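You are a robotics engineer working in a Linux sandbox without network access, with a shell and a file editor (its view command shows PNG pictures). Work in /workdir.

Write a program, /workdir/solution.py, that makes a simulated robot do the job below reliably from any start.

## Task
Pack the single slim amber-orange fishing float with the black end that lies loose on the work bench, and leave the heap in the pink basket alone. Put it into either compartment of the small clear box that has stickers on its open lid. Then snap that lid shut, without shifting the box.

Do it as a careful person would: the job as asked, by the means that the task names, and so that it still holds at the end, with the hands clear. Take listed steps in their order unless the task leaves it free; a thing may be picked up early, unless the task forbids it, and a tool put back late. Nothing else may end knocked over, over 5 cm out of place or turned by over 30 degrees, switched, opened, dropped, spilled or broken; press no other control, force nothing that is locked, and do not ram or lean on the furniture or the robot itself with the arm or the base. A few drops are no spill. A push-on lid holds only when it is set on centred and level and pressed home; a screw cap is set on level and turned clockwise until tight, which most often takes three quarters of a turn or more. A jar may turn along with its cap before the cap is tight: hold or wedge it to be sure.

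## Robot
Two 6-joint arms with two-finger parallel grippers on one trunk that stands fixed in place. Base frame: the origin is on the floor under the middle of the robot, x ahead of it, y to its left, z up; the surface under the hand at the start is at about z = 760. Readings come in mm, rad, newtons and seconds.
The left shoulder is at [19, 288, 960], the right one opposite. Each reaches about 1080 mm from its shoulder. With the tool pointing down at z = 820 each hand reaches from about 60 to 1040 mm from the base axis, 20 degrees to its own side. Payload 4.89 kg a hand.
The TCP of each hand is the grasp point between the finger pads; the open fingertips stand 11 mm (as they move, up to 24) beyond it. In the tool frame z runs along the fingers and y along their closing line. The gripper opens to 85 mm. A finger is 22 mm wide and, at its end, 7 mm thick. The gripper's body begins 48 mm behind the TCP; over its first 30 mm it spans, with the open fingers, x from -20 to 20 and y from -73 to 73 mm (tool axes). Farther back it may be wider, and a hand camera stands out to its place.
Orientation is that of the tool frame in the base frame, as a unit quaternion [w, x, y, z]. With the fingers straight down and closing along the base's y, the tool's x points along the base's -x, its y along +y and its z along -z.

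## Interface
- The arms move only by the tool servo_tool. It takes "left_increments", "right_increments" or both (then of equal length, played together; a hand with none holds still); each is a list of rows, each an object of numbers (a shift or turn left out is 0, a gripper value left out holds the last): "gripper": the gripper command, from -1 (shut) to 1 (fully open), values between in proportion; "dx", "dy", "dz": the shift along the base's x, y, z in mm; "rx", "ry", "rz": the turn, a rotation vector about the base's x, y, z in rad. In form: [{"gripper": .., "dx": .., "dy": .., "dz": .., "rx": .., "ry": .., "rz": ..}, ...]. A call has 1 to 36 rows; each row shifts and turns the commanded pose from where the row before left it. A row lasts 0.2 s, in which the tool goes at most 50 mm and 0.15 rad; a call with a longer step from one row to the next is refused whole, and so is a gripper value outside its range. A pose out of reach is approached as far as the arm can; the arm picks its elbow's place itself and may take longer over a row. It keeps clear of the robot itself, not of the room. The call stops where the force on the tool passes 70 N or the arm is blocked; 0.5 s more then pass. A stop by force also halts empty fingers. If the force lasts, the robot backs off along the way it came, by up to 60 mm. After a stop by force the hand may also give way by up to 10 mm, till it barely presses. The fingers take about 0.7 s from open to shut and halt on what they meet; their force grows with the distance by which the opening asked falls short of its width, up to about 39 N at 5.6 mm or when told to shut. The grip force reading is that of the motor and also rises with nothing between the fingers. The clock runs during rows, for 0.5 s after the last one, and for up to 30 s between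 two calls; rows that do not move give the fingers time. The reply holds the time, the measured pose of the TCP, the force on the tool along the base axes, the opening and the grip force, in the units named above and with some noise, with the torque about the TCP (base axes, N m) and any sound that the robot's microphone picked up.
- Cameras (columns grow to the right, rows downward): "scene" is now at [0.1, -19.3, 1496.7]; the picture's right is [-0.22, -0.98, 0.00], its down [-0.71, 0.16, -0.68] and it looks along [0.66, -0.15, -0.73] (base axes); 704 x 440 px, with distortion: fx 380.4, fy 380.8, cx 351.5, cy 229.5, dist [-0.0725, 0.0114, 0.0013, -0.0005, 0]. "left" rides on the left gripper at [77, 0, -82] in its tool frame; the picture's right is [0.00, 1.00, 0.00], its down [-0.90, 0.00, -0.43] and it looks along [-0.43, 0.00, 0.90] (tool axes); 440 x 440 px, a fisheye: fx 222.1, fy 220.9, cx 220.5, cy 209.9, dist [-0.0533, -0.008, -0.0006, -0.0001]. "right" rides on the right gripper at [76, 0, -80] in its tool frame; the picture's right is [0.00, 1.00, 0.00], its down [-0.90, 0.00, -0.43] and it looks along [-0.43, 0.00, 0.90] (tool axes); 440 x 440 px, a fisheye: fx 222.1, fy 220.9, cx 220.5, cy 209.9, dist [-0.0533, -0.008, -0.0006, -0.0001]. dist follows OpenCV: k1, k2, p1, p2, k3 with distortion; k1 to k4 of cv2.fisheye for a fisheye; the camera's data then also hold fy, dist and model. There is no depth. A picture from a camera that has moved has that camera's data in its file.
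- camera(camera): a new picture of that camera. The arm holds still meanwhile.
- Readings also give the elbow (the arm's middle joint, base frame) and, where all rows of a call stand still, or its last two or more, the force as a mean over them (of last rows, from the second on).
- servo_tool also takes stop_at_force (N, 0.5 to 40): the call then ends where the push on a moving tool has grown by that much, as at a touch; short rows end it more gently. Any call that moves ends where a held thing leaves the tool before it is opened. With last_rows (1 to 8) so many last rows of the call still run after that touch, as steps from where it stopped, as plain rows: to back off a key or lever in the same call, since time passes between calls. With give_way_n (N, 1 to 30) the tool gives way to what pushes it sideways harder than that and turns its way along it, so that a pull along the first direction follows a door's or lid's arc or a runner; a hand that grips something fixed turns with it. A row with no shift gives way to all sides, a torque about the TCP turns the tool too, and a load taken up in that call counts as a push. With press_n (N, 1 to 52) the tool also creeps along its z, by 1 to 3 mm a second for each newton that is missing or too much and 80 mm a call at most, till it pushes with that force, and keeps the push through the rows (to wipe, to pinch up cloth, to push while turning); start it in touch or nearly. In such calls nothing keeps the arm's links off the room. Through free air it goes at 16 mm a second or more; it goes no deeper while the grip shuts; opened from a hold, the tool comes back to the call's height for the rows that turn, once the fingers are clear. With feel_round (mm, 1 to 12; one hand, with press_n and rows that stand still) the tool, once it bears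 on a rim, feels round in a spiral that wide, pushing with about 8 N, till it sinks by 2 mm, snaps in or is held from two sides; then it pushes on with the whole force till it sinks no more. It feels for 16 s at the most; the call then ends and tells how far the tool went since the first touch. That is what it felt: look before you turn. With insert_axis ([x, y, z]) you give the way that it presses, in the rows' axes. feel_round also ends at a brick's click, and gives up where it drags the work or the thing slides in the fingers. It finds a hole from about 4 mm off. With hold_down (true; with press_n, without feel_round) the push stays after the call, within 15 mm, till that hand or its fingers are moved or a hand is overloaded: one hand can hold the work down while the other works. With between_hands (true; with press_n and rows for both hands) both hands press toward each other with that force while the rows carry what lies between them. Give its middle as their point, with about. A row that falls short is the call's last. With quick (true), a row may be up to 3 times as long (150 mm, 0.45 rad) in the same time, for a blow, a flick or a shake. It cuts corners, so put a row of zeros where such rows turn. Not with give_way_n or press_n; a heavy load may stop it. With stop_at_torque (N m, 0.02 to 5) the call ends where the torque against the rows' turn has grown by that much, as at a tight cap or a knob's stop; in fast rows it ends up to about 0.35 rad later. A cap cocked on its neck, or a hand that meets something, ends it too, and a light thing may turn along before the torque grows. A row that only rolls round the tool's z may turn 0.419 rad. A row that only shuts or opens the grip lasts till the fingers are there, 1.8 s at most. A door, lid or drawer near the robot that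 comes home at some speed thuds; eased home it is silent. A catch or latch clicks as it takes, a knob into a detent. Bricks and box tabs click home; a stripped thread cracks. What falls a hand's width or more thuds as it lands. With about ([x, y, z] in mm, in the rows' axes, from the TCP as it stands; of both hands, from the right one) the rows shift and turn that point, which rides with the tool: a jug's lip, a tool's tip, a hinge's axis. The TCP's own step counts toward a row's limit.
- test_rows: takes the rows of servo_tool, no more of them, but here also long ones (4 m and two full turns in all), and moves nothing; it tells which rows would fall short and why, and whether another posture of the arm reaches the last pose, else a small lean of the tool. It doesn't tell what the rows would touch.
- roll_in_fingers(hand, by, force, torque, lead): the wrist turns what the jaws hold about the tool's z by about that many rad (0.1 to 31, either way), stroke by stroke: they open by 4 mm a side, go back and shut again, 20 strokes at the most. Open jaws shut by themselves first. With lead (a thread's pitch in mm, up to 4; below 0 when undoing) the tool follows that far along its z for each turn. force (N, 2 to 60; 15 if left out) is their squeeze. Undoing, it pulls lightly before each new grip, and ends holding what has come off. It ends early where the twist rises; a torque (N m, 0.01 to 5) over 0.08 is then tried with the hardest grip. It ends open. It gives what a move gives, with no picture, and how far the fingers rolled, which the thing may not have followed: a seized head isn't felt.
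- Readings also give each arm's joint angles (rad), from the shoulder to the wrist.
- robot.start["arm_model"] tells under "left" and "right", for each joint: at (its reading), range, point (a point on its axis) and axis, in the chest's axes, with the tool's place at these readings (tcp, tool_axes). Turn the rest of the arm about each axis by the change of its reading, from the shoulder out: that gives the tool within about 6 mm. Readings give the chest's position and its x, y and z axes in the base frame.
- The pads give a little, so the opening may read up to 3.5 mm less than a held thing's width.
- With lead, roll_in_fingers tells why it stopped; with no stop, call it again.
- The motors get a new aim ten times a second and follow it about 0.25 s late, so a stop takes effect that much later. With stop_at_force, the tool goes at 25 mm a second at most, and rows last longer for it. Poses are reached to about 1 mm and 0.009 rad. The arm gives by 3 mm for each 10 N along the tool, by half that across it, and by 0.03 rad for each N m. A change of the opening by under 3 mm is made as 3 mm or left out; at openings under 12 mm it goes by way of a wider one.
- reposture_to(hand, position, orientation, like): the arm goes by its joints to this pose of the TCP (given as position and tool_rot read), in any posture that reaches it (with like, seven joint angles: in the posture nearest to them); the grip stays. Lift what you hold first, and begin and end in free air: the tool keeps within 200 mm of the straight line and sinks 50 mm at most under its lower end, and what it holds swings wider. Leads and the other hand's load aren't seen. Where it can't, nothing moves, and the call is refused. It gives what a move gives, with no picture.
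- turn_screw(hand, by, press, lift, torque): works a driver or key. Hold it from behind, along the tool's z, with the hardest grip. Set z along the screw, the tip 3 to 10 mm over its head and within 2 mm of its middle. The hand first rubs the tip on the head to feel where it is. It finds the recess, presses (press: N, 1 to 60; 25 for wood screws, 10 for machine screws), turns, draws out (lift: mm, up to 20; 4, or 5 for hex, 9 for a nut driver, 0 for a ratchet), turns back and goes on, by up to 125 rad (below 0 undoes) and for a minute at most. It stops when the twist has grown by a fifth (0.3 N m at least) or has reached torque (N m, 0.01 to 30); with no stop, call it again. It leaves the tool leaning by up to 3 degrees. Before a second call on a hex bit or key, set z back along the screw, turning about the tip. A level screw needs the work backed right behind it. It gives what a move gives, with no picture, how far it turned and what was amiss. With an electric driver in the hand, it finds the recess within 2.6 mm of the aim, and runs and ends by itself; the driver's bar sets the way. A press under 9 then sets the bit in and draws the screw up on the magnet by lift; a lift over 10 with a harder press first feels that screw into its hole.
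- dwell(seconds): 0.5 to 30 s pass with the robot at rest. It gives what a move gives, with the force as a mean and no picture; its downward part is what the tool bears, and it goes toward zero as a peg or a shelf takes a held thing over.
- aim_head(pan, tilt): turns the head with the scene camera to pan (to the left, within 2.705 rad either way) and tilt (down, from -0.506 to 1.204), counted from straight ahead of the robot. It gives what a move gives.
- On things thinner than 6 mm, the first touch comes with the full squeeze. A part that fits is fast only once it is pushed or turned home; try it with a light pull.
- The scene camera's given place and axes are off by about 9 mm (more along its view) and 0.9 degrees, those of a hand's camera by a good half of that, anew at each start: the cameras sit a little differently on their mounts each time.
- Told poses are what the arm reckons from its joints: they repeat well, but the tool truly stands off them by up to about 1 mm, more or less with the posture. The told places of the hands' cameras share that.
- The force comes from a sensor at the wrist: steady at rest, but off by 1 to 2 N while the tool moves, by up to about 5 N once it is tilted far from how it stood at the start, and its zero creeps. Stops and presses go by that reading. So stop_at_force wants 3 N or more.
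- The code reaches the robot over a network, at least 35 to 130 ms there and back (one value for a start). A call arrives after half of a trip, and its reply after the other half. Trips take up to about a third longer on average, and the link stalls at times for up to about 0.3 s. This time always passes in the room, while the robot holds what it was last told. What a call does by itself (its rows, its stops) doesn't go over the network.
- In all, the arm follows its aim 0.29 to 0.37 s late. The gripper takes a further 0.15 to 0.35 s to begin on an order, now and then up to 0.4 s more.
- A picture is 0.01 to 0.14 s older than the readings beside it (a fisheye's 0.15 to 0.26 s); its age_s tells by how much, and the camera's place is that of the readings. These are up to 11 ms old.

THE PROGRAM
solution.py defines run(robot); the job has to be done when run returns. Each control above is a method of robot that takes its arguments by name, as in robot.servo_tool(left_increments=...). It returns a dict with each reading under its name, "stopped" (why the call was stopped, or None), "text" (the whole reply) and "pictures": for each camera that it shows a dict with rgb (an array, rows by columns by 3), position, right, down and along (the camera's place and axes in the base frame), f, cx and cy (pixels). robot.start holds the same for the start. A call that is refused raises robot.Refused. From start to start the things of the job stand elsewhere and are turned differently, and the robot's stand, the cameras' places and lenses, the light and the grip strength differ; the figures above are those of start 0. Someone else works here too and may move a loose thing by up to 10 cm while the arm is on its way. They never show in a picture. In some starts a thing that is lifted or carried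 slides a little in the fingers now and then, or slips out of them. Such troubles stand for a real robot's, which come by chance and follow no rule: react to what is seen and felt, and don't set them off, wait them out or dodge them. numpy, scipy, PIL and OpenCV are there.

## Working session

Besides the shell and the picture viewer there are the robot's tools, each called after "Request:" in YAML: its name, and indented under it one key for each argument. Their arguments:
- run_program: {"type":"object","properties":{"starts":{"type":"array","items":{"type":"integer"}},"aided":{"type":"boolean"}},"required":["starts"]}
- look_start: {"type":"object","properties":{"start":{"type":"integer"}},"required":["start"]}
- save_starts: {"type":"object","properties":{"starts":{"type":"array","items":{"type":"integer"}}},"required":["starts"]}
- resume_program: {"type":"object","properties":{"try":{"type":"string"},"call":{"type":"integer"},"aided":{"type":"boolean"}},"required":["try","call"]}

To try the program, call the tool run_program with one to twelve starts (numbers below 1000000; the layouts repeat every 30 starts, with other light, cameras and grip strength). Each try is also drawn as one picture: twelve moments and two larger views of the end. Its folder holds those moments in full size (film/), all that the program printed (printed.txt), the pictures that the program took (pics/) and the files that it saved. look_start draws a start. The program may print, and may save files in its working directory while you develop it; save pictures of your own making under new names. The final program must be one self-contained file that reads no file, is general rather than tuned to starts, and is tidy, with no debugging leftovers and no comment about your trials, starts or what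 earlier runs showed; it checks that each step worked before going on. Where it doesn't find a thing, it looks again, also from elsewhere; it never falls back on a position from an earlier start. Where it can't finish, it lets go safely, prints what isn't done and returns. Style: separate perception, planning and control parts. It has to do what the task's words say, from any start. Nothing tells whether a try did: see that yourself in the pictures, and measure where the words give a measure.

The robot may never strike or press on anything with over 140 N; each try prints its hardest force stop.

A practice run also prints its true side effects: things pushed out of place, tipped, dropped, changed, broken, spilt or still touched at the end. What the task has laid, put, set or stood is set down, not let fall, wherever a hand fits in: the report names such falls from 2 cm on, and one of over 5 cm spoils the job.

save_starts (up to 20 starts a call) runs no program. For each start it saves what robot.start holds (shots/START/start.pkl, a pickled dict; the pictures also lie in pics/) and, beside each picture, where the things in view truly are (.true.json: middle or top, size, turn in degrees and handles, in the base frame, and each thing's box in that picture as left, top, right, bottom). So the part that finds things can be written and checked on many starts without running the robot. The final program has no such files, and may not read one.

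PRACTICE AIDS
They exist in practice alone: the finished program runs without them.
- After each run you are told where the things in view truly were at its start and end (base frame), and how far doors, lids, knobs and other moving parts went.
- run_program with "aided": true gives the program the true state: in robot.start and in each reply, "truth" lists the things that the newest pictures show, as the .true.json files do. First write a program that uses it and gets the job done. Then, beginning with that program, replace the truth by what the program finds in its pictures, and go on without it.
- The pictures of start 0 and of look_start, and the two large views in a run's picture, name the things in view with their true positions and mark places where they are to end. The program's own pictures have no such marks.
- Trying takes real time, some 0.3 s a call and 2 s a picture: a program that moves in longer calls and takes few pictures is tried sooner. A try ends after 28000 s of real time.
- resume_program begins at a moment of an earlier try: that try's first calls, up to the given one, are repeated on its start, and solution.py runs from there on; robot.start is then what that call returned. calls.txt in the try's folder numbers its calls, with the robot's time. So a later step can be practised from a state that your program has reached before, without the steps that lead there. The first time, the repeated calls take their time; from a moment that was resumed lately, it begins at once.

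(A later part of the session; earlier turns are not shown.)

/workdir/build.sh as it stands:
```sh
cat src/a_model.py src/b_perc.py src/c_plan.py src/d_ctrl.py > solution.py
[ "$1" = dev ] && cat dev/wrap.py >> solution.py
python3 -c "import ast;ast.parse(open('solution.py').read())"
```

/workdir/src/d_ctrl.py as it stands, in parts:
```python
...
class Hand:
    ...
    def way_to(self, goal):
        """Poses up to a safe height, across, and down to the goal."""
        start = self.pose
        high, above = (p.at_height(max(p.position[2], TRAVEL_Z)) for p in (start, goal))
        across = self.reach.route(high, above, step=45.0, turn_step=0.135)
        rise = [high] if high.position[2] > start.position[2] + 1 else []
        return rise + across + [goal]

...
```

```bash
cd /workdir && cat src/d_ctrl.py && cat dev/wrap.py
```

```text
# =============================================================================
# Control
# =============================================================================

class Retry(Exception):
    """Something is not as expected; the step is worth doing again."""


class Link:
    """The robot, its newest readings and the sounds that it has heard."""

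    def __init__(self, robot):
        self.robot = robot
        self.readings = dict(robot.start)
        self.sounds = []

    def call(self, control, **arguments):
        try:
            reply = getattr(self.robot, control)(**arguments)
        except self.robot.Refused as refusal:
            raise Failure(f"the robot refused {control}: {refusal}") from refusal
        self.readings.update(reply)
        if reply.get("heard"):
            self.sounds.append(str(reply["heard"]))
        return reply

    def picture(self, camera):
        return self.call("camera", camera=camera)["pictures"][camera]


class Hand:
    MAX_ROWS = 36
    MAX_TURN = 0.14

    def __init__(self, link, side):
        self.link, self.side = link, side
        self.reach = Reach(link.robot.start, side)

    @property
    def pose(self):
        w, x, y, z = self.link.readings[f"{self.side}_tool_rot"]
        position = np.array(self.link.readings[f"{self.side}_position"], float)
        return Pose(position, Rotation.from_quat([x, y, z, w]).as_matrix())

    @property
    def gap(self):
        return self.link.readings[f"{self.side}_finger_gap"]

    def _rows(self, poses, step):
        rows, last = [], self.pose
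        for pose in poses:
            shift = pose.position - last.position
            spin = Rotation.from_matrix(pose.axes @ last.axes.T).as_rotvec()
            count = int(max(np.linalg.norm(shift) / step, np.linalg.norm(spin) / self.MAX_TURN)) + 1
            values = np.concatenate([shift, spin]) / count
            rows += [dict(zip(("dx", "dy", "dz", "rx", "ry", "rz"), map(float, values)))] * count
            last = pose
        return rows

    def _servo(self, rows, **options):
        """Play rows; gives the reason of a stop, or None."""
        for first in range(0, len(rows), self.MAX_ROWS):
            part = {f"{self.side}_increments": rows[first:first + self.MAX_ROWS]}
            stopped = self.link.call("servo_tool", **part, **options)["stopped"]
            if stopped:
                return stopped
        return None

    def feel(self, poses, force, step=4.0):
        """Move gently along poses; True where a touch or a loss ended the move."""
        return self._servo(self._rows(poses, step), stop_at_force=force) is not None

    def move(self, poses, step=46.0):
        """Move along poses through free air and come to rest."""
        stopped = self._servo(self._rows(poses, step) + [{"dz": 0.0}] * 2)
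        if stopped or np.linalg.norm(self.pose.position - poses[-1].position) > 6.0:
            raise Retry(f"the {self.side} hand did not get to its place ({stopped or 'fell short'})")

    def lift(self, height):
        self._servo(self._rows([self.pose.shifted(height * UP)], 15.0))

    def way_to(self, goal):
        """Poses up to a safe height, across, and down to the goal."""
        start = self.pose
        high, above = (p.at_height(max(p.position[2], TRAVEL_Z)) for p in (start, goal))
        across = self.reach.route(high, above, step=45.0, turn_step=0.135)
        return [high] * (high.position[2] > start.position[2] + 1) + across + [goal]

    def travel(self, goal):
        self.move(self.way_to(goal))

    def can_follow(self, poses):
        """The robot's own word on whether it can take these poses without meeting itself."""
        picked = [poses[i] for i in np.unique(np.linspace(0, len(poses) - 1, 16).astype(int))]
        rows, last = [], self.pose
        for pose in picked:
            spin = Rotation.from_matrix(pose.axes @ last.axes.T).as_rotvec()
            values = np.concatenate([pose.position - last.position, spin])
            rows.append(dict(zip(("dx", "dy", "dz", "rx", "ry", "rz"), map(float, values))))
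            last = pose
        return "fall short" not in self.link.call("test_rows", **{f"{self.side}_increments": rows})["text"]

    def grip(self, gap):
        self._servo([{"gripper": float(np.clip(2 * gap / FULL_GAP - 1, -1, 1))}])

    def press(self, force):
        self._servo([{"dz": 0.0}] * 12, press_n=force)

    def park(self):
        self.travel(Pose(np.array(PARKED[self.side]), pointing_down(0.0)))


class Job:
    ATTEMPTS = 6

    def __init__(self, robot):
        self.link = Link(robot)
        self.hands = {side: Hand(self.link, side) for side in SIDES}
        self.hand = None            # the working hand; the other one is parked
        self.tracker = BoxTracker()
        self.calibrated = set()
        self.basket = None
        self.head_error = np.zeros(3)
        self.float_guess = None
        self.held = None            # the Grasp while the float is in the hand
        self.open_steps = ["the float is not in the box", "the lid is not snapped shut"]

    @property
    def box(self):
        return self.tracker.box

    @property
    def obstacles(self):
        return Obstacles(self.box, None if self.basket is None else self.basket + self.head_error[:2])

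    def run(self):
        self.find_box()
        self.persist(self.pack_float)
        self.open_steps.pop(0)
        self.persist(self.close_lid)
        self.open_steps.pop(0)

    def persist(self, step):
        """Repeat a step until it reports itself done."""
        for _ in range(self.ATTEMPTS):
            try:
                if step():
                    return
            except Retry as reason:
                print(f"Trying again: {reason}.")
        raise Failure("too many attempts")

    def use(self, side):
        if self.hand is not None and self.hand.side != side:
            self.hand.park()
        self.hand = self.hands[side]

    def nearest_side(self, point):
        return min(SIDES, key=lambda side: np.linalg.norm((self.hands[side].reach.base - point)[:2]))

    # ---- looking ------------------------------------------------------------

    def hand_view(self):
        view = View(self.link.picture(self.hand.side), self.hand.pose, self.hand.gap)
        view.mount = self.tracker.mount(self.hand.side)
        return view

    def head_views(self):
        for hand in self.hands.values():
            hand.park()
        for pan, tilt in ((0.0, 0.85), (0.35, 0.95), (-0.35, 0.95)):
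            self.link.call("aim_head", pan=pan, tilt=tilt)
            yield View(self.link.picture("scene"))

    def view_of(self, target, yaw, z=TRAVEL_Z):
        """A picture by the working hand from above the target, or None if out of reach."""
        pose = viewing_pose(self.hand.reach, target, yaw, z)
        if pose is None:
            return None
        self.hand.travel(pose)
        if self.held is None and self.hand.gap < FULL_GAP - 10:
            self.hand.grip(FULL_GAP)
        return self.hand_view()

    def sweep_views(self):
        """Pictures by the hands from above the whole work area."""
        for side, y in (("left", 230.0), ("left", 0.0), ("right", -230.0)):
            self.use(side)
            for x, yaw in ((520.0, 0.0), (720.0, 0.0), (620.0, 1.6 * (1 if side == "right" else -1))):
                view = self.view_of(np.array([x, y, BENCH_Z]), yaw, TRAVEL_Z + 80)
                if view is not None:
                    yield view

    def find_box(self):
        """Find the box with the stickers, and on the way the basket and the float."""
        for view in self.head_views():
            if self.basket is None:
                self.basket = find_basket(view)
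            floats = self.loose(find_floats(view, WORK_AREA, 2.0))
            self.float_guess = floats[0].middle if floats else self.float_guess
            for rough in search_boxes(view, WORK_AREA, 2.5, count=2):
                self.tracker.restart(rough)
                self.use(self.carrying_side(floats[0]) if floats else self.nearest_side(rough.origin))
                if self.inspect_box(known=False):
                    error = self.box.origin - rough.origin
                    self.head_error = error * (np.linalg.norm(error) < 50)
                    return
        for view in self.sweep_views():
            self.tracker.restart(search_boxes(view, area_around(view.position, 220), 2.0)[0])
            if self.recognise_box(view) and self.inspect_box():
                return
        raise Failure("the box with the stickers was not found")

    def recognise_box(self, view):
        """Search a picture afresh for the box; its stickers tell it from other boxes."""
        rough = search_boxes(view, area_around(self.box.origin, 130), 1.5)[0]
        options = [replace(rough, yaw=rough.yaw + flip) for flip in (0, np.pi)]
        options = [replace(box, lid=find_lid_angle(view, box)) for box in options]
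        found = max(options, key=lambda box: sticker_match(view, box))
        if sticker_match(view, found) < 0.4:
            return False
        self.tracker.restart(found)
        return self.tracker.update(view, self.hand.side) and sticker_match(view, self.box) > 0.5

    def inspect_box(self, known=True):
        """Measure the box from several sides, which also calibrates the hand's camera."""
        wanted = 1 if self.hand.side in self.calibrated else 3
        stations = [(0.0, 0.0), (np.pi / 2, 60.0), (np.pi, 0.0)]
        stations.sort(key=lambda s: s[0] * (1 if wrap(yaw_of(self.hand.pose.axes) - self.box.yaw - np.pi / 2) < 0 else -1))
        good = 0
        for angle, rise in stations + [(-np.pi / 2, 60.0)]:
            view = self.view_of(self.box.on_body([0, 15, 0]), self.box.yaw + angle, TRAVEL_Z + rise)
            if view is None:
                continue
            if known and self.tracker.update(view, self.hand.side) and sticker_match(view, self.box) > 0.4:
                good += 1
            elif self.recognise_box(view):
                known, good = True, 1
            if good >= wanted:
                self.calibrated.add(self.hand.side)
                return True
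        return good > 0

    def confirm_box(self):
        if not self.inspect_box():
            self.find_box()

    def loose(self, floats):
        """Those of the floats that are not of the basket's heap."""
        return [f for f in floats if self.obstacles.from_basket(f.middle + BASKET_TOP * 0.9 * UP) > -10]

    def look_for_float(self, guess):
        """Look down on a place from several sides for the float."""
        if viewing_pose(self.hand.reach, guess, 0.0, TRAVEL_Z) is None:
            self.use(self.nearest_side(guess))
        yaw = yaw_of(self.hand.pose.axes)
        for spin in (0.0, 1.6, -1.6):
            view = self.view_of(guess, yaw + spin)
            floats = self.loose(find_floats(view, area_around(guess, 150), 0.7)) if view else []
            if floats and np.linalg.norm(floats[0].middle - guess) < 45:
                return floats[0], view
            if floats:
                guess = floats[0].middle
        return None

    def float_guesses(self):
        if self.float_guess is not None:
            yield self.float_guess
        for view in self.head_views():
            yield from (f.middle + self.head_error for f in self.loose(find_floats(view, WORK_AREA, 2.0))[:2])
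        yield self.box.on_body([0, 60, FLOAT_RADIUS])
        for view in self.sweep_views():
            yield from (f.middle for f in self.loose(find_floats(view, area_around(view.position, 260), 1.0))[:1])

    def locate_float(self):
        for guess in self.float_guesses():
            sighting = self.look_for_float(guess)
            if sighting:
                thing, view = sighting
                if np.all(abs(self.box.to_body(thing.middle)[:2]) < (RIM_X + 15, RIM_Y + 15)):
                    thing = self.with_height(thing, view)
                self.float_guess = thing.middle * (1, 1, 0) + UP * (BENCH_Z + FLOAT_RADIUS)
                return thing
        raise Failure("the float was not found")

    def with_height(self, thing, view):
        """In or on the box the float's height is not known; a second picture gives it."""
        front = self.box.on_body([0, -40, 0])
        for aside in sorted((-60, 60), key=lambda d: -np.linalg.norm((front + d * self.box.axes[:, 0] - view.position)[:2])):
            other = self.view_of(front + aside * self.box.axes[:, 0], self.box.yaw + np.pi / 2)
            floats = find_floats(other, area_around(thing.middle, 70), 0.7) if other else []
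            if floats:
                sights = [(v.position + v.mount[:3] @ v.axes, f.middle) for v, f in ((view, thing), (other, floats[0]))]
                return Float(cross_sights(*sights), thing.yaw)
        return Float(thing.middle + BOX_FLOOR * UP, thing.yaw)

    # ---- the float ----------------------------------------------------------

    def is_packed(self, thing):
        x, y, z = self.box.to_body(thing.middle)
        return abs(x) < RIM_X and abs(y) < RIM_Y and z < BOX_FLOOR + FLOAT_RADIUS + 7

    def carrying_side(self, thing):
        """The hand that can best take the float and, if possible, also put it in the box."""
        def cost(side):
            reach = self.hands[side].reach
            grasp = plan_grasp(reach, self.obstacles, thing)
            if grasp is None:
                return 1000 + np.linalg.norm(reach.base - thing.middle)
            delivers = bool(plan_spots(reach, self.obstacles, 0.0, 0.0))
            busy = self.hand is not None and self.hand.side == side
            return grasp.cost + 100 * (not delivers) - 3 * busy + 2 * (side != self.nearest_side(self.box.origin))
        return min(SIDES, key=cost)

    def pack_float(self):
        """One round of fetching the float; True once it is seen lying in a compartment."""
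        if self.held is None:
            thing = self.locate_float()
            if self.is_packed(thing):
                return True
            self.use(self.carrying_side(thing))
            if self.hand.side not in self.calibrated:
                self.confirm_box()
            self.pick(thing)
        else:
            self.confirm_box()
        self.deliver()
        return self.is_packed(self.locate_float())

    def pick(self, thing):
        hand = self.hand
        grasp = plan_grasp(hand.reach, self.obstacles, thing)
        if grasp is None:
            raise Retry("there is no room to take the float")
        hand.travel(grasp.pose.backed((TRAVEL_Z - grasp.pose.position[2]) / np.cos(grasp.lean)))
        hand.grip(grasp.gap)
        hand.move([grasp.pose.backed(45)], step=25.0)
        try:
            pose = self.aim_at_float(grasp, thing)
            hand.move([pose.backed(45), pose.backed(14)], step=15.0)
            self.touch_down(pose)
            hand.grip(0.0)
            if not 6.5 < hand.gap < 12.5:
                hand.grip(grasp.gap)
                raise Retry("the fingers did not close on the float")
        except Retry:
            hand.move([hand.pose.backed(100)], step=25.0)
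            raise
        self.held = replace(grasp, pose=hand.pose)
        self.carry(self.held.lift)

    def aim_at_float(self, grasp, thing):
        """The grasp's pose, corrected by a last close picture."""
        floats = find_floats(self.hand_view(), area_around(thing.middle, 130), 0.6, thing.middle[2])
        if not floats:
            raise Retry("the float is no longer under the hand")
        shift, spin = floats[0].middle - thing.middle, wrap(2 * (floats[0].yaw - thing.yaw)) / 2
        if np.linalg.norm(shift) > 7 or abs(spin) > 0.2:
            self.float_guess = floats[0].middle
            raise Retry("the float has moved")
        return holding_pose(floats[0].middle, yaw_of(grasp.pose.axes) + spin, grasp.lean, grasp.offset)

    def touch_down(self, pose, early=5.0):
        """Lower the fingertips onto the surface under a pose, then ease off it."""
        way = [pose.shifted(5 * UP), pose.shifted(-5 * UP)]
        for _ in range(2):
            touched = self.hand.feel(way, force=4.0, step=2.0)
            if self.hand.pose.position[2] < pose.position[2] + early:
                if touched:
                    self.hand.lift(1.5)
                return
            way = way[1:]
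        raise Retry("the hand met something above the surface")

    def check_hold(self):
        """The held float's place along the tool's x, by the fingers' gap and by sight."""
        view = self.hand_view()
        if self.hand.gap > 5.0:
            offset = find_held_float(view, self.hand.pose)
            return view, self.held.offset if offset is None else offset
        self.held = None
        self.float_guess = self.hand.pose.tips * (1, 1, 0) + UP * (BENCH_Z + FLOAT_RADIUS)
        raise Retry("the float slipped out of the fingers")

    def carry(self, poses):
        try:
            self.hand.move(poses, step=25.0)
        except Retry:
            self.link.call("dwell", seconds=1.0)
            self.check_hold()
            raise

    def deliver(self):
        """Take the held float into a compartment, or to where the other hand can fetch it."""
        hand, lean = self.hand, self.held.lean
        _, offset = self.check_hold()
        spots = plan_spots(hand.reach, self.obstacles, lean, offset)
        if not spots:
            lean, spots = 0.0, plan_spots(hand.reach, self.obstacles, 0.0, offset)
        if not spots:
            self.relay()
            return
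        goal = over(setting_pose(self.box, spots[0], lean, offset))
        low = hand.pose.position[2] < TRAVEL_Z - 60
        self.carry(plan_carry(hand.reach, self.obstacles, hand.pose, goal) if low else hand.way_to(goal))
        view, offset = self.check_hold()
        if not self.tracker.update(view, hand.side):
            raise Retry("the box is not where it was")
        pose = setting_pose(self.box, spots[0], lean, offset)
        self.carry([over(pose)])
        self.tracker.touched()
        self.set_down(pose)

    def relay(self):
        reaches = [hand.reach for hand in self.hands.values()]
        middle = plan_relay(reaches, self.obstacles, Float(self.float_guess, 0.0))
        if middle is None:
            raise Failure("no hand reaches both the float and the box")
        pose = holding_pose(middle, yaw_of(self.hand.pose.axes), self.held.lean, self.held.offset)
        self.carry(plan_carry(self.hand.reach, self.obstacles, self.hand.pose, over(pose)))
        self.set_down(pose)

    def set_down(self, pose):
        self.touch_down(pose, early=14.0)
        self.hand.grip(15.0)
        self.held = None
        self.float_guess = pose.tips * (1, 1, 0) + UP * (BENCH_Z + FLOAT_RADIUS)
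        self.hand.move([self.hand.pose.shifted(50 * UP)], step=10.0)

    # ---- the lid ------------------------------------------------------------

    def close_lid(self):
        """One round of closing the lid; True once it has snapped shut."""
        if self.box.lid > PUSH_FROM:
            self.use(self.pinching_side())
        self.confirm_box()
        if self.box.lid > PUSH_FROM:
            self.turn_lid()
        return self.snap_lid()

    def pinching_side(self):
        def cost(side):
            options = plan_pinches(self.hands[side].reach, self.obstacles)
            return (options[0][0] if options else 1000) + 1.0 * (side != self.hand.side)
        return min(SIDES, key=cost)

    def choose_pinch(self):
        for _, pinch in plan_pinches(self.hand.reach, self.obstacles)[:8]:
            way = pinch.way(self.box)
            if self.hand.can_follow(self.hand.way_to(way[0])[::4] + way):
                return pinch
        raise Failure("the hand cannot turn the lid")

    def turn_lid(self):
        hand, pinch = self.hand, self.choose_pinch()
        hand.travel(pinch.pose(self.box, self.box.lid).backed(75))
        hand.grip(24.0)
        try:
            for distance in (40.0, 0.0):
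                goal = pinch.pose(self.box, self.box.lid).backed(distance)
                hand.move([goal.backed(30), goal], step=12.0)
                if not self.tracker.update(self.hand_view(), hand.side):
                    raise Retry("the lid is not where it was")
            hand.move([pinch.pose(self.box, self.box.lid)])
            hand.grip(13.0)
            hand.grip(0.0)
            swing = pinch.swing(self.box)
            self.tracker.touched()
            if not 3.0 < hand.gap < 10.0:
                raise Retry("the fingers did not close on the lid")
            stopped = hand.feel(swing[1:], force=20.0)
            reached = self.box.lid_axes[:, 2] @ hand.pose.axes[:, 1]
            turned = np.arccos(min(1.0, abs(reached)))
            self.tracker.touched(lid=self.box.lid - turned)
            if stopped:
                raise Retry("the lid's turn was stopped")
        finally:
            hand.grip(24.0)
            hand.move([hand.pose.backed(45)], step=12.0)
        if not self.tracker.update(self.hand_view(), hand.side) or self.box.lid > PUSH_FROM:
            raise Retry("the lid did not follow the hand")

    def snap_lid(self):
        quarter = plan_push(self.hand.reach, self.obstacles, yaw_of(self.hand.pose.axes))
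        if quarter is None:
            self.use(next(side for side in SIDES if side != self.hand.side))
            raise Retry("this hand cannot push the lid")
        hand = self.hand
        hand.travel(push_way(self.box, quarter)[0].at_height(TRAVEL_Z))
        hand.grip(0.0)
        hand.move(push_way(self.box, quarter)[:1], step=25.0)
        if not self.tracker.update(self.hand_view(), hand.side):
            raise Retry("the lid is not where it was")
        way = push_way(self.box, quarter)
        hand.move(way[:2], step=12.0)
        self.link.sounds.clear()
        hand.feel(way[2:], force=4.0)
        self.tracker.touched(lid=0.0)
        try:
            if hand.pose.tips[2] > self.box.z + RIM_Z + LID_DEPTH + 8:
                raise Retry("the lid stopped short of its catch")
            for force in (12.0, 20.0, 30.0, 41.0, 52.0):
                hand.press(force)
                if self.clicked():
                    break
        finally:
            hand.lift(35.0)
        return self.lid_is_shut(way[-1])

    def clicked(self):
        return any("click" in sound for sound in self.link.sounds)

    def lid_is_shut(self, pressed):
        """Whether the lid stays down at its front edge, by touch and by sight."""
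        self.hand.feel([pressed.shifted(18 * UP), pressed], force=3.5, step=2.0)
        height = self.hand.pose.tips[2] - (self.box.z + RIM_Z + LID_DEPTH)
        self.hand.lift(25.0)
        view = self.view_of(self.box.origin, yaw_of(self.hand.pose.axes))
        seen = view is not None and sticker_match(view, self.box) > 0.4
        self.report = (height, self.clicked(), seen)
        return seen and height < (3.5 if self.clicked() else 2.0)

    # ---- the end ------------------------------------------------------------

    def clear_hands(self):
        """Set down what is still held, and lift the working hand clear."""
        hand = self.hand
        if hand is None:
            return
        if self.held is not None:
            hand.feel([hand.pose.at_height(BENCH_Z + TIP - 2)], force=4.0)
            hand.grip(15.0)
        hand.lift(max(0.0, TRAVEL_Z + 40 - hand.pose.position[2]))


def run(robot):
    job = Job(robot)
    try:
        job.run()
        print("Done: the float is in the box and the lid is snapped shut.")
    except (Failure, Retry) as reason:
        print(f"Not done: {' and '.join(job.open_steps)} ({reason}).")
    finally:
        job.clear_hands()


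# ---- development wrapper ----
import pickle as _pk
_LOG=[]
_SH=[]
_T={}
_call=Link.call
def _c(self,control,**a):
    r=_call(self,control,**a)
    for t in r.get('truth') or []: _T[t['name']]=t
    if control=='camera':
        p=dict(r['pictures'][a['camera']]);p['cam']=a['camera'];p['truth']=[t for t in r.get('truth') or [] if t['name'] in('amber float','labelled sorting box','labelled sorting box lid')]
        p['state']={k:v for k,v in self.readings.items() if k not in('pictures','truth','text','arm_model')}
        _SH.append(p)
    if r.get('heard'): _p('heard',r['heard'])
    if r.get('stopped') and 'as much as was asked' not in r['stopped']: _p('STOP',r['stopped'])
    if control=='test_rows' and 'short' in r['text']: _p(r['text'])
    _T['t']=self.readings['time']
    return r
Link.call=_c
def _p(*a): _LOG.append(f"{_T.get('t',0):6.1f} #{len(_SH)-1} "+' '.join(str(x) for x in a))
def _tb():
    b=_T.get('labelled sorting box');l=_T.get('labelled sorting box lid')
    return (b['centre'],b['yaw'],b['tilt'],l and l['now']) if b else None
_up=BoxTracker.update
def _u(self,view,side,*a,**k):
    ok=_up(self,view,side,*a,**k);b=self.box
    _SH[-1]['est']=(ok,self.mean.copy())
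    _p('box',ok,[float(x) for x in self.report],np.round([b.x,b.y,b.z,np.degrees(wrap(b.yaw)),np.degrees(b.lid)],1).tolist(),'st',round(sticker_match(view,b),2),'true',_tb())
    return ok
BoxTracker.update=_u
_ff=find_floats
def find_floats(view,*a,**k):
    r=_ff(view,*a,**k);f=_T.get('amber float')
    _p('floats',[(np.round(x.middle[:2],1).tolist(),round(np.degrees(x.yaw))) for x in r],'true',f and (f['centre'],f['yaw']))
    return r
_fh=find_held_float
def find_held_float(*a):
    r=_fh(*a);_p('held',r);return r
def _trace(cls,name,show=lambda s,r:''):
    f=getattr(cls,name)
    def g(self,*a,**k):
        try: r=f(self,*a,**k)
        except Exception as e:
            _p(name,'raised',repr(e)); raise
        _p(name,show(self,r)); return r
    setattr(cls,name,g)
_trace(Job,'use',lambda s,r:s.hand.side)
_trace(Job,'pick',lambda s,r:(s.held.lean,s.held.gap,round(s.held.cost,1),s.hand.gap))
_trace(Job,'touch_down',lambda s,r:s.hand.pose.tips.round(1))
_trace(Job,'with_height',lambda s,r:r.middle.round(1))
_trace(Job,'choose_pinch',lambda s,r:r)
_trace(Job,'turn_lid');_trace(Job,'deliver')
_trace(Job,'lid_is_shut',lambda s,r:(r,s.report))
_trace(Hand,'press',lambda s,r:(s.pose.tips.round(1),s.link.readings[s.side+'_contact_force']))
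_run=run
def run(robot):
    for t in robot.start.get('truth') or []: _T[t['name']]=t
    try: _run(robot)
    finally:
        open('log.txt','w').write('\n'.join(_LOG)+'\n'); _pk.dump(_SH,open('shots.pkl','wb'))
```

```bash
cd /workdir && python3 - <<'E'
p='src/d_ctrl.py'
s=open(p).read()
s=s.replace("return [high] * (high.position[2] > start.position[2] + 1) + across + [goal]","rise = [high] if high.position[2] > start.position[2] + 1 else []\n        return rise + across + [goal]")
open(p,'w').write(s)
E
sh build.sh dev; grep -n "rise = " solution.py
```

```text
528:        surprise = (state - prior_mean) @ prior @ (state - prior_mean)
943:        rise = [high] if high.position[2] > start.position[2] + 1 else []
```

Request:
run_program:
  starts: [0]
  aided: true

```text
start 0: the program ran to its end; ended at 130 s after 66 calls; force stops 0; side effects: none; picture: runs/007_start0/film.png
truly, at the start (base frame, mm): amber float middle [510.0, 32.0, 765.0], turned -125.0 degrees; labelled sorting box middle [686.0, -73.0, 775.0], turned -118.0 degrees; labelled sorting box lid middle [752.0, -107.0, 827.0], turned to 120.1 degrees (shut 0.0, open 182.0); white bottle cap middle [790.0, -400.0, 766.0], turned -90.0 degrees; lime barrel float middle [909.0, -108.0, 817.0], turned 79.0 degrees; small lime float middle [917.0, -128.0, 814.0], turned 98.0 degrees; mobile phone middle [736.0, -506.0, 764.0], turned -84.0 degrees; wooden float middle [936.0, -133.0, 818.0], turned 53.0 degrees; small lime float middle [928.0, -83.0, 829.0], turned 64.0 degrees; steel rod middle [888.0, -381.0, 762.0], turned -87.0 degrees; wooden float middle [918.0, -73.0, 822.0], turned 36.0 degrees; pliers handle middle [882.0, -407.0, 765.0], turned to 0.0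 degrees (shut 0.0, open 28.0); small lime float middle [956.0, -125.0, 822.0], turned 55.0 degrees; flat-nosed pliers middle [882.0, -421.0, 764.0], turned -90.0 degrees; pink basket middle [939.0, -61.0, 842.0], turned -86.0 degrees; wooden float middle [928.0, -52.0, 823.0], turned -85.0 degrees
truly, at the end (base frame, mm): amber float middle [706.0, -47.0, 768.0], turned 152.0 degrees; labelled sorting box middle [689.0, -72.0, 775.0], turned -118.0 degrees; labelled sorting box lid middle [689.0, -72.0, 796.0], turned to -0.0 degrees (shut 0.0, open 182.0); small lime float middle [860.0, -88.0, 814.0], turned -19.0 degrees; orange float middle [868.0, -132.0, 815.0], turned -41.0 degrees; large lime float middle [866.0, -65.0, 820.0], turned -97.0 degrees; large lime float middle [861.0, -43.0, 810.0], turned 37.0 degrees; orange float middle [859.0, -29.0, 814.0], turned 42.0 degrees; orange float middle [885.0, -83.0, 822.0], turned 4.0 degrees; pink float middle [874.0, -97.0, 809.0], turned 170.0 degrees; red and navy float middle [857.0, -14.0, 818.0], turned -163.0 degrees; orange float middle [885.0, -132.0, 810.0], turned -71.0 degrees; wooden float middle [879.0, -54.0, 815.0], turned 81.0 degrees; orange float middle [892.0, -117.0, 814.0], turned -77.0 degrees; wooden float middle [883.0, -161.0, 810.0], turned 172.0 degrees; large lime float middle [876.0, 2.0, 827.0], turned 6.0 degrees
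truly, parts that move: labelled sorting box lid turns from 0 (shut) to 182 (open) degrees: 120.1 at the start, -0 to 120.5 on the way, -0 at the end; pliers handle turns from 0 (shut) to 28 (open) degrees: 0 at the start, 0 to 0 on the way, 0 at the end
Done: the float is in the box and the lid is snapped shut.
```

```bash
cd /workdir && cat runs/007_start0/log.txt; ls runs/007_start0; cat runs/007_start0/calls.txt | cut -c1-150 | head -80
```

```text
   7.9 #0 floats [([496.7, 32.4], -126)] true ([510.0, 32.0, 765.0], -125.0)
   7.9 #0 use right
  13.4 #1 box True [130.0, 137.0, 10.0] [689.7, -68.1, 759.3, -117.9, 119.4] st 0.9 true ([686.0, -73.0, 775.0], -118.0, 0, 120.1)
  17.7 #2 box True [137.0, 137.0, 2.6] [688.2, -73.1, 759.4, -117.9, 119.3] st 0.9 true ([686.0, -73.0, 775.0], -118.0, 0, 120.1)
  21.5 #3 box True [137.0, 137.0, 1.0] [688.3, -73.0, 759.4, -117.9, 119.4] st 0.91 true ([686.0, -73.0, 775.0], -118.0, 0, 120.1)
  24.2 #4 floats [([511.4, 33.2], -125)] true ([510.0, 32.0, 765.0], -125.0)
  24.2 #4 use right
  34.0 #5 floats [([512.1, 34.7], -125)] true ([510.0, 32.0, 765.0], -125.0)
  39.9 #5 touch_down [511.4  35.2 760.6]
  43.1 #5 pick (0, 30.0, 0.0, 9.3)
  43.1 #6 held -0.7624223602484472
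  47.6 #7 held 7.119565217391305
  47.6 #7 box True [69.0, 69.0, 0.7] [688.4, -72.9, 759.4, -118.0, 119.3] st 0.0 true ([686.0, -73.0, 775.0], -118.0, 0, 120.1)
  55.2 #7 touch_down [707.  -48.7 764.3]
  58.9 #7 deliver 
  62.9 #8 floats [([706.0, -47.9], 152)] true ([704.0, -48.0, 768.0], 152.0)
  65.0 #9 floats [([707.8, -47.3], 153)] true ([704.0, -48.0, 768.0], 152.0)
  65.0 #9 with_height [705.7 -47.9 769.3]
  65.0 #9 use right
  68.9 #10 box True [137.0, 137.0, 0.0] [688.4, -73.0, 759.4, -118.0, 119.4] st 0.91 true ([687.0, -73.0, 775.0], -118.0, 0, 120.1)
  68.9 #10 choose_pinch Pinch(corner=1, facing=1, lean=0.5, until=np.float64(0.8726646259971648))
  75.8 #11 box True [120.0, 132.0, 2.4] [688.5, -72.9, 759.1, -117.9, 119.7] st 0.0 true ([687.0, -73.0, 775.0], -118.0, 0, 120.1)
  77.8 #12 box True [124.0, 124.0, 1.4] [688.2, -72.8, 759.2, -118.0, 120.0] st 0.0 true ([687.0, -73.0, 775.0], -118.0, 0, 120.1)
  96.6 #13 box True [130.0, 130.0, 0.3] [689.7, -72.8, 759.1, -118.0, 49.8] st 0.0 true ([688.0, -73.0, 775.0], -118.0, 0, 49.4)
  96.6 #13 turn_lid 
 103.3 #14 box True [65.0, 99.0, 0.6] [689.5, -72.6, 759.2, -118.0, 49.9] st 0.06 true ([688.0, -73.0, 775.0], -118.0, 0, 49.4)
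 115.2 #14 press (array([662.4, -57.3, 799.2]), [-0.5, -1.8, 12.1])
 115.2 #14 heard click
 118.3 #14 press (array([662.7, -57.3, 796.6]), [-1.7, 0.0, 20.5])
 128.7 #15 lid_is_shut (np.True_, (np.float64(1.7243410011673177), True, True))
calls.txt
film
film.png
log.txt
pics
printed.txt
shots.pkl
solution.py
1 3.5 s servo_tool
2 6.7 s servo_tool
3 7.9 s aim_head
4 8.0 s camera
5 13.4 s servo_tool
6 13.4 s camera
7 17.7 s servo_tool
8 17.7 s camera
9 21.5 s servo_tool
10 21.6 s camera
11 24.2 s servo_tool
12 24.2 s camera
13 30.3 s servo_tool
14 31.9 s servo_tool
15 34.0 s servo_tool
16 34.1 s camera
17 36.1 s servo_tool
18 38.9 s servo_tool
19 39.9 s servo_tool
20 41.4 s servo_tool
21 43.1 s servo_tool
22 43.2 s camera
23 47.6 s servo_tool
24 47.7 s camera
25 49.0 s servo_tool
26 54.2 s servo_tool
27 55.2 s servo_tool
28 56.5 s servo_tool
29 58.9 s servo_tool
30 61.2 s servo_tool
31 62.9 s servo_tool
32 63.0 s camera
33 65.0 s servo_tool
34 65.1 s camera
35 68.9 s servo_tool
36 69.0 s camera
37 69.2 s test_rows
38 72.1 s servo_tool
39 73.8 s servo_tool
40 75.8 s servo_tool
41 75.8 s camera
42 77.8 s servo_tool
43 77.9 s camera
44 79.2 s servo_tool
45 80.8 s servo_tool
46 82.1 s servo_tool
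47 90.2 s servo_tool
48 93.3 s servo_tool
49 94.6 s servo_tool
50 96.6 s servo_tool
51 96.7 s camera
52 100.2 s servo_tool
53 101.8 s servo_tool
54 103.3 s servo_tool
55 103.4 s camera
56 105.4 s servo_tool
57 112.0 s servo_tool
58 115.2 s servo_tool
59 118.3 s servo_tool
60 119.7 s servo_tool
61 123.5 s servo_tool
62 124.6 s servo_tool
63 126.9 s servo_tool
64 128.7 s servo_tool
65 128.7 s camera
66 130.1 s servo_tool
```

View /workdir/runs/007_start0/film.png

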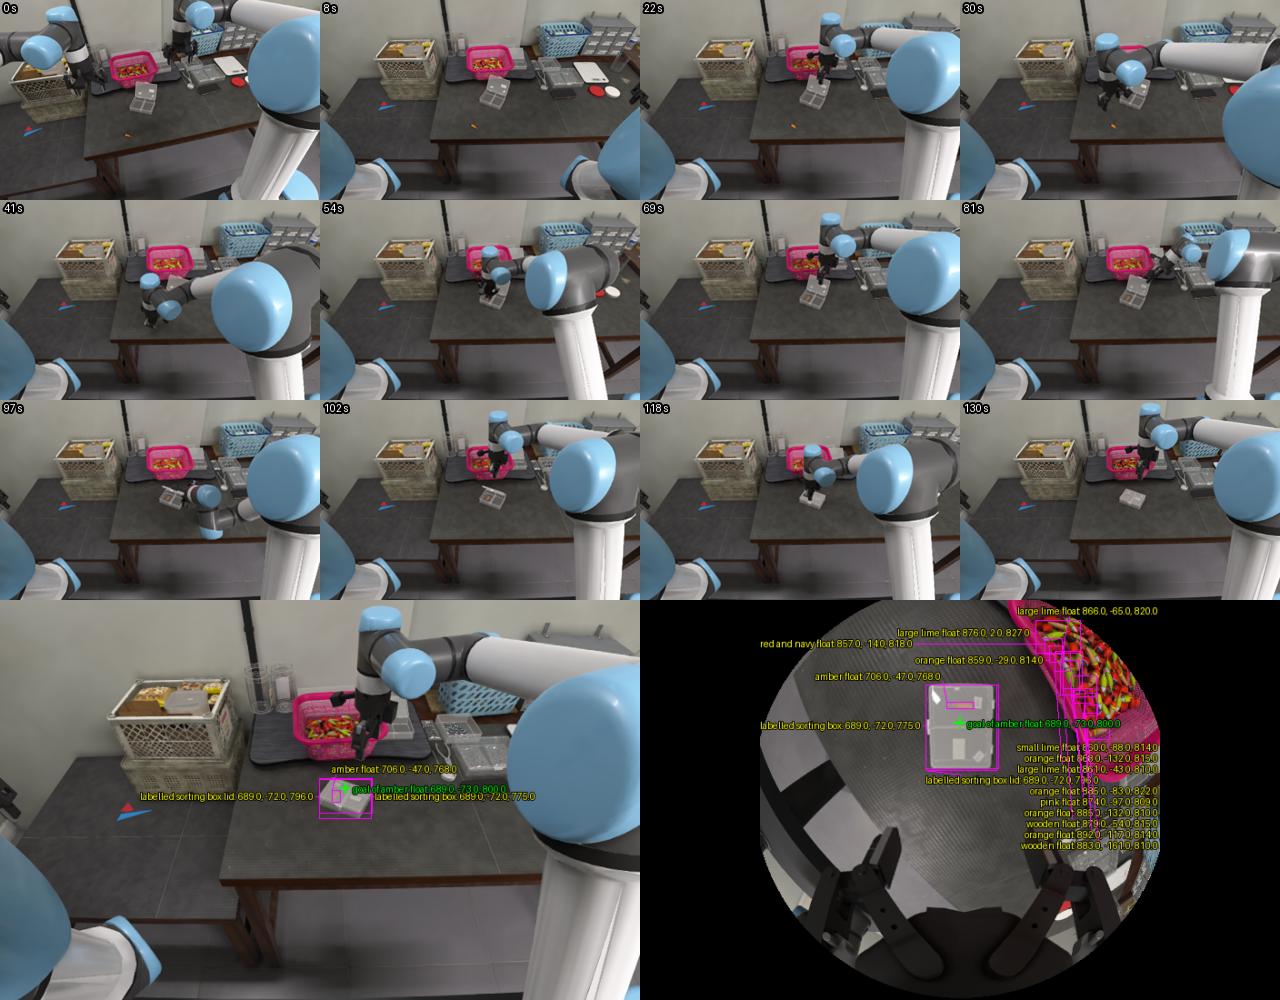

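Request:
run_program:
  starts: [9,17,8,6,7,3]
  aided: true

```text
start 9: the program ran to its end; ended at 187 s after 84 calls; force stops 0; side effects: none; picture: runs/008_start9/film.png
truly, at the start (base frame, mm): amber float middle [824.0, -16.0, 765.0], turned -156.0 degrees; labelled sorting box middle [543.0, 42.0, 775.0], turned 179.0 degrees; labelled sorting box lid middle [542.0, -31.0, 827.0], turned to 120.1 degrees (shut 0.0, open 182.0)
truly, at the end (base frame, mm): amber float middle [572.0, 42.0, 768.0], turned 88.0 degrees; labelled sorting box middle [543.0, 41.0, 775.0], turned 178.0 degrees; labelled sorting box lid middle [543.0, 41.0, 796.0], turned to -0.0 degrees (shut 0.0, open 182.0); wooden float middle [890.0, 16.0, 819.0], turned 90.0 degrees; wooden float middle [896.0, -74.0, 821.0], turned -79.0 degrees; wooden float middle [978.0, -2.0, 823.0], turned -85.0 degrees; small lime float middle [978.0, -33.0, 829.0], turned 64.0 degrees; pink basket middle [989.0, -11.0, 842.0], turned -86.0 degrees; large lime float middle [1001.0, -39.0, 819.0], turned -109.0 degrees
truly, parts that move: labelled sorting box lid turns from 0 (shut) to 182 (open) degrees: 120.1 at the start, -0 to 120.1 on the way, -0 at the end
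Done: the float is in the box and the lid is snapped shut.

start 17: the program ran to its end; ended at 155 s after 78 calls; force stops 1, the hardest at 70 N; side effects: none; picture: runs/008_start17/film.png
truly, at the start (base frame, mm): amber float middle [639.0, 175.0, 765.0], turned 159.0 degrees; labelled sorting box middle [522.0, 87.0, 775.0], turned -14.0 degrees; labelled sorting box lid middle [540.0, 159.0, 827.0], turned to 120.1 degrees (shut 0.0, open 182.0)
truly, at the end (base frame, mm): amber float middle [550.0, 63.0, 768.0], turned -104.0 degrees; labelled sorting box middle [522.0, 86.0, 775.0], turned -14.0 degrees; labelled sorting box lid middle [522.0, 86.0, 796.0], turned to -0.0 degrees (shut 0.0, open 182.0); wooden float middle [840.0, -34.0, 819.0], turned 90.0 degrees; small lime float middle [924.0, 22.0, 819.0], turned 79.0 degrees; wooden float middle [917.0, -2.0, 818.0], turned 149.0 degrees; small lime float middle [942.0, 24.0, 821.0], turned -32.0 degrees; wooden float middle [928.0, -52.0, 823.0], turned -85.0 degrees; pink basket middle [939.0, -61.0, 842.0], turned -86.0 degrees; small lime float middle [928.0, -83.0, 829.0], turned 64.0 degrees; red and navy float middle [957.0, 3.0, 814.0], turned -169.0 degrees; pink float middle [965.0, -7.0, 811.0], turned 33.0 degrees; pink float middle [976.0, 15.0, 815.0], turned -68.0 degrees; red and navy float middle [972.0, -26.0, 819.0], turned 30.0 degrees; large lime float middle [951.0, -89.0, 819.0], turned -109.0 degrees
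truly, parts that move: labelled sorting box lid turns from 0 (shut) to 182 (open) degrees: 120.1 at the start, -0 to 120.1 on the way, -0 at the end
Done: the float is in the box and the lid is snapped shut.

start 8: the program ran to its end; ended at 184 s after 85 calls; force stops 0; side effects: none; picture: runs/008_start8/film.png
truly, at the start (base frame, mm): amber float middle [739.0, 202.0, 765.0], turned -44.0 degrees; labelled sorting box middle [596.0, -266.0, 775.0], turned 167.0 degrees; labelled sorting box lid middle [579.0, -338.0, 827.0], turned to 120.1 degrees (shut 0.0, open 182.0); mobile phone middle [686.0, -456.0, 764.0], turned -84.0 degrees; white bottle cap middle [740.0, -350.0, 766.0], turned -90.0 degrees; swivel box lid middle [816.0, -498.0, 800.0], turned to -0.0 degrees (shut 0.0, open 182.0); swivel bag middle [815.0, -454.0, 774.0], turned 5.0 degrees; swivel box middle [816.0, -498.0, 777.0], turned -87.0 degrees; red jar lid middle [700.0, -670.0, 767.0], turned -90.0 degrees; swivel bag middle [823.0, -542.0, 775.0], turned -2.0 degrees; flat-nosed pliers middle [832.0, -371.0, 764.0], turned -90.0 degrees; pliers handle middle [832.0, -357.0, 765.0], turned to 0.0 degrees (shut 0.0, open 28.0); steel rod middle [838.0, -331.0, 762.0], turned -87.0 degrees; small lime float middle [874.0, 72.0, 819.0], turned 79.0 degrees; pink float middle [869.0, 28.0, 819.0], turned -50.0 degrees; wooden float middle [867.0, 48.0, 818.0], turned 149.0 degrees
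truly, at the end (base frame, mm): amber float middle [567.0, -260.0, 768.0], turned -105.0 degrees; labelled sorting box middle [599.0, -269.0, 775.0], turned 165.0 degrees; labelled sorting box lid middle [599.0, -269.0, 796.0], turned to -0.0 degrees (shut 0.0, open 182.0); white bottle cap middle [740.0, -350.0, 766.0], turned -90.0 degrees; mobile phone middle [686.0, -456.0, 764.0], turned -84.0 degrees; small lime float middle [809.0, -100.0, 818.0], turned 130.0 degrees; pliers handle middle [832.0, -357.0, 765.0], turned to 0.0 degrees (shut 0.0, open 28.0); steel rod middle [838.0, -331.0, 762.0], turned -87.0 degrees; flat-nosed pliers middle [832.0, -371.0, 764.0], turned -90.0 degrees; wooden float middle [796.0, -74.0, 821.0], turned -79.0 degrees; wooden float middle [833.0, -111.0, 810.0], turned 172.0 degrees; orange float middle [816.0, -100.0, 804.0], turned 175.0 degrees; lime barrel float middle [801.0, -79.0, 808.0], turned -81.0 degrees; orange float middle [809.0, -88.0, 801.0], turned -103.0 degrees; swivel bag middle [815.0, -454.0, 774.0], turned 5.0 degrees; swivel box lid middle [816.0, -498.0, 800.0], turned to -0.0 degrees (shut 0.0, open 182.0)
truly, parts that move: labelled sorting box lid turns from 0 (shut) to 182 (open) degrees: 120.1 at the start, -0 to 120.7 on the way, -0 at the end; swivel box lid turns from 0 (shut) to 182 (open) degrees: -0 at the start, -0 to -0 on the way, -0 at the end; pliers handle turns from 0 (shut) to 28 (open) degrees: 0 at the start, 0 to 0 on the way, 0 at the end
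Done: the float is in the box and the lid is snapped shut.

start 6: the program ran to its end; ended at 139 s after 68 calls; force stops 0; side effects: none; picture: runs/008_start6/film.png
truly, at the start (base frame, mm): amber float middle [511.0, 38.0, 765.0], turned 34.0 degrees; labelled sorting box middle [673.0, -230.0, 775.0], turned 71.0 degrees; labelled sorting box lid middle [604.0, -206.0, 827.0], turned to 120.1 degrees (shut 0.0, open 182.0); mobile phone middle [736.0, -506.0, 764.0], turned -84.0 degrees; white bottle cap middle [790.0, -400.0, 766.0], turned -90.0 degrees; red jar lid middle [750.0, -720.0, 767.0], turned -90.0 degrees; swivel box lid middle [866.0, -548.0, 800.0], turned to -0.0 degrees (shut 0.0, open 182.0); swivel bag middle [865.0, -504.0, 774.0], turned 5.0 degrees; swivel box middle [866.0, -548.0, 777.0], turned -87.0 degrees; small lime float middle [924.0, 22.0, 819.0], turned 79.0 degrees; swivel bag middle [873.0, -592.0, 775.0], turned -2.0 degrees; wooden float middle [928.0, -52.0, 823.0], turned -85.0 degrees; pink basket middle [939.0, -61.0, 842.0], turned -86.0 degrees; small lime float middle [928.0, -83.0, 829.0], turned 64.0 degrees; flat-nosed pliers middle [882.0, -421.0, 764.0], turned -90.0 degrees; pliers handle middle [882.0, -407.0, 765.0], turned to 0.0 degrees (shut 0.0, open 28.0)
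truly, at the end (base frame, mm): amber float middle [670.0, -261.0, 768.0], turned 161.0 degrees; labelled sorting box middle [674.0, -230.0, 775.0], turned 71.0 degrees; labelled sorting box lid middle [674.0, -230.0, 796.0], turned to -0.0 degrees (shut 0.0, open 182.0); white bottle cap middle [790.0, -400.0, 766.0], turned -90.0 degrees; wooden float middle [846.0, -124.0, 821.0], turned -79.0 degrees; wooden float middle [851.0, -102.0, 820.0], turned -63.0 degrees; wooden float middle [883.0, -161.0, 810.0], turned 172.0 degrees; lime barrel float middle [849.0, -78.0, 822.0], turned -47.0 degrees; wooden float middle [893.0, -158.0, 801.0], turned 176.0 degrees; mobile phone middle [736.0, -506.0, 764.0], turned -84.0 degrees; orange float middle [898.0, -146.0, 804.0], turned -37.0 degrees; orange float middle [892.0, -117.0, 814.0], turned -77.0 degrees; red and navy float middle [908.0, -140.0, 810.0], turned -58.0 degrees; steel rod middle [888.0, -381.0, 762.0], turned -87.0 degrees; orange float middle [885.0, -83.0, 822.0], turned 4.0 degrees; pliers handle middle [882.0, -407.0, 765.0], turned to 0.0 degrees (shut 0.0, open 28.0)
truly, parts that move: labelled sorting box lid turns from 0 (shut) to 182 (open) degrees: 120.1 at the start, -0 to 120.7 on the way, -0 at the end; swivel box lid turns from 0 (shut) to 182 (open) degrees: -0 at the start, -0 to -0 on the way, -0 at the end; pliers handle turns from 0 (shut) to 28 (open) degrees: 0 at the start, 0 to 0 on the way, 0 at the end
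Done: the float is in the box and the lid is snapped shut.

start 7: the program ran to its end; ended at 143 s after 68 calls; force stops 0; side effects: none; picture: runs/008_start7/film.png
truly, at the start (base frame, mm): amber float middle [514.0, 92.0, 765.0], turned 136.0 degrees; labelled sorting box middle [746.0, -67.0, 775.0], turned 34.0 degrees; labelled sorting box lid middle [705.0, -6.0, 827.0], turned to 120.1 degrees (shut 0.0, open 182.0); white bottle cap middle [840.0, -400.0, 766.0], turned -90.0 degrees; mobile phone middle [786.0, -506.0, 764.0], turned -84.0 degrees
truly, at the end (base frame, mm): amber float middle [723.0, -85.0, 768.0], turned 124.0 degrees; labelled sorting box middle [746.0, -66.0, 775.0], turned 34.0 degrees; labelled sorting box lid middle [746.0, -66.0, 796.0], turned to -0.0 degrees (shut 0.0, open 182.0); large lime float middle [926.0, 2.0, 827.0], turned 6.0 degrees; wooden float middle [929.0, -54.0, 815.0], turned 81.0 degrees; orange float middle [929.0, 20.0, 815.0], turned 24.0 degrees; orange float middle [951.0, -20.0, 822.0], turned 32.0 degrees; wooden float middle [952.0, -37.0, 822.0], turned 54.0 degrees; large lime float middle [946.0, -39.0, 809.0], turned -4.0 degrees; pink float middle [946.0, -20.0, 811.0], turned -58.0 degrees; wooden float middle [956.0, 15.0, 819.0], turned -28.0 degrees; orange float middle [949.0, 33.0, 817.0], turned -2.0 degrees; orange float middle [942.0, -117.0, 814.0], turned -77.0 degrees; pink float middle [969.0, -22.0, 819.0], turned -50.0 degrees; orange float middle [935.0, -132.0, 810.0], turned -71.0 degrees; wooden float middle [967.0, -2.0, 818.0], turned 149.0 degrees
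truly, parts that move: labelled sorting box lid turns from 0 (shut) to 182 (open) degrees: 120.1 at the start, -0 to 120.4 on the way, -0 at the end; pliers handle turns from 0 (shut) to 28 (open) degrees: 0 at the start, 0 to 0 on the way, 0 at the end; frosted sorting box lid turns from 0 (shut) to 182 (open) degrees: 158.2 at the start, 158.2 to 158.2 on the way, 158.2 at the end
Done: the float is in the box and the lid is snapped shut.

start 3: the program ran to its end; ended at 145 s after 68 calls; force stops 0; side effects: none; picture: runs/008_start3/film.png
truly, at the start (base frame, mm): amber float middle [751.0, 59.0, 765.0], turned -127.0 degrees; labelled sorting box middle [648.0, -189.0, 775.0], turned 32.0 degrees; labelled sorting box lid middle [609.0, -127.0, 827.0], turned to 120.1 degrees (shut 0.0, open 182.0); mobile phone middle [786.0, -556.0, 764.0], turned -84.0 degrees
truly, at the end (base frame, mm): amber float middle [627.0, -212.0, 768.0], turned -58.0 degrees; labelled sorting box middle [650.0, -192.0, 775.0], turned 32.0 degrees; labelled sorting box lid middle [650.0, -192.0, 796.0], turned to -0.0 degrees (shut 0.0, open 182.0); wooden float middle [968.0, -123.0, 822.0], turned 36.0 degrees; small lime float middle [978.0, -132.0, 829.0], turned 64.0 degrees; wooden float middle [978.0, -102.0, 823.0], turned -85.0 degrees; pink basket middle [989.0, -111.0, 842.0], turned -86.0 degrees; wooden float middle [967.0, -52.0, 818.0], turned 149.0 degrees; small lime float middle [974.0, -28.0, 819.0], turned 79.0 degrees; large lime float middle [1001.0, -138.0, 819.0], turned -109.0 degrees; red and navy float middle [1021.0, -131.0, 817.0], turned 50.0 degrees; small lime float middle [992.0, -25.0, 821.0], turned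 -32.0 degrees; small lime float middle [1015.0, -111.0, 818.0], turned 98.0 degrees; red and navy float middle [1022.0, -76.0, 819.0], turned 30.0 degrees; pink float middle [1015.0, -57.0, 811.0], turned 33.0 degrees; red and navy float middle [1007.0, -47.0, 814.0], turned -169.0 degrees
truly, parts that move: labelled sorting box lid turns from 0 (shut) to 182 (open) degrees: 120.1 at the start, -0 to 120.1 on the way, -0 at the end; pliers handle turns from 0 (shut) to 28 (open) degrees: 0 at the start, 0 to 0 on the way, 0 at the end
Done: the float is in the box and the lid is snapped shut.
```

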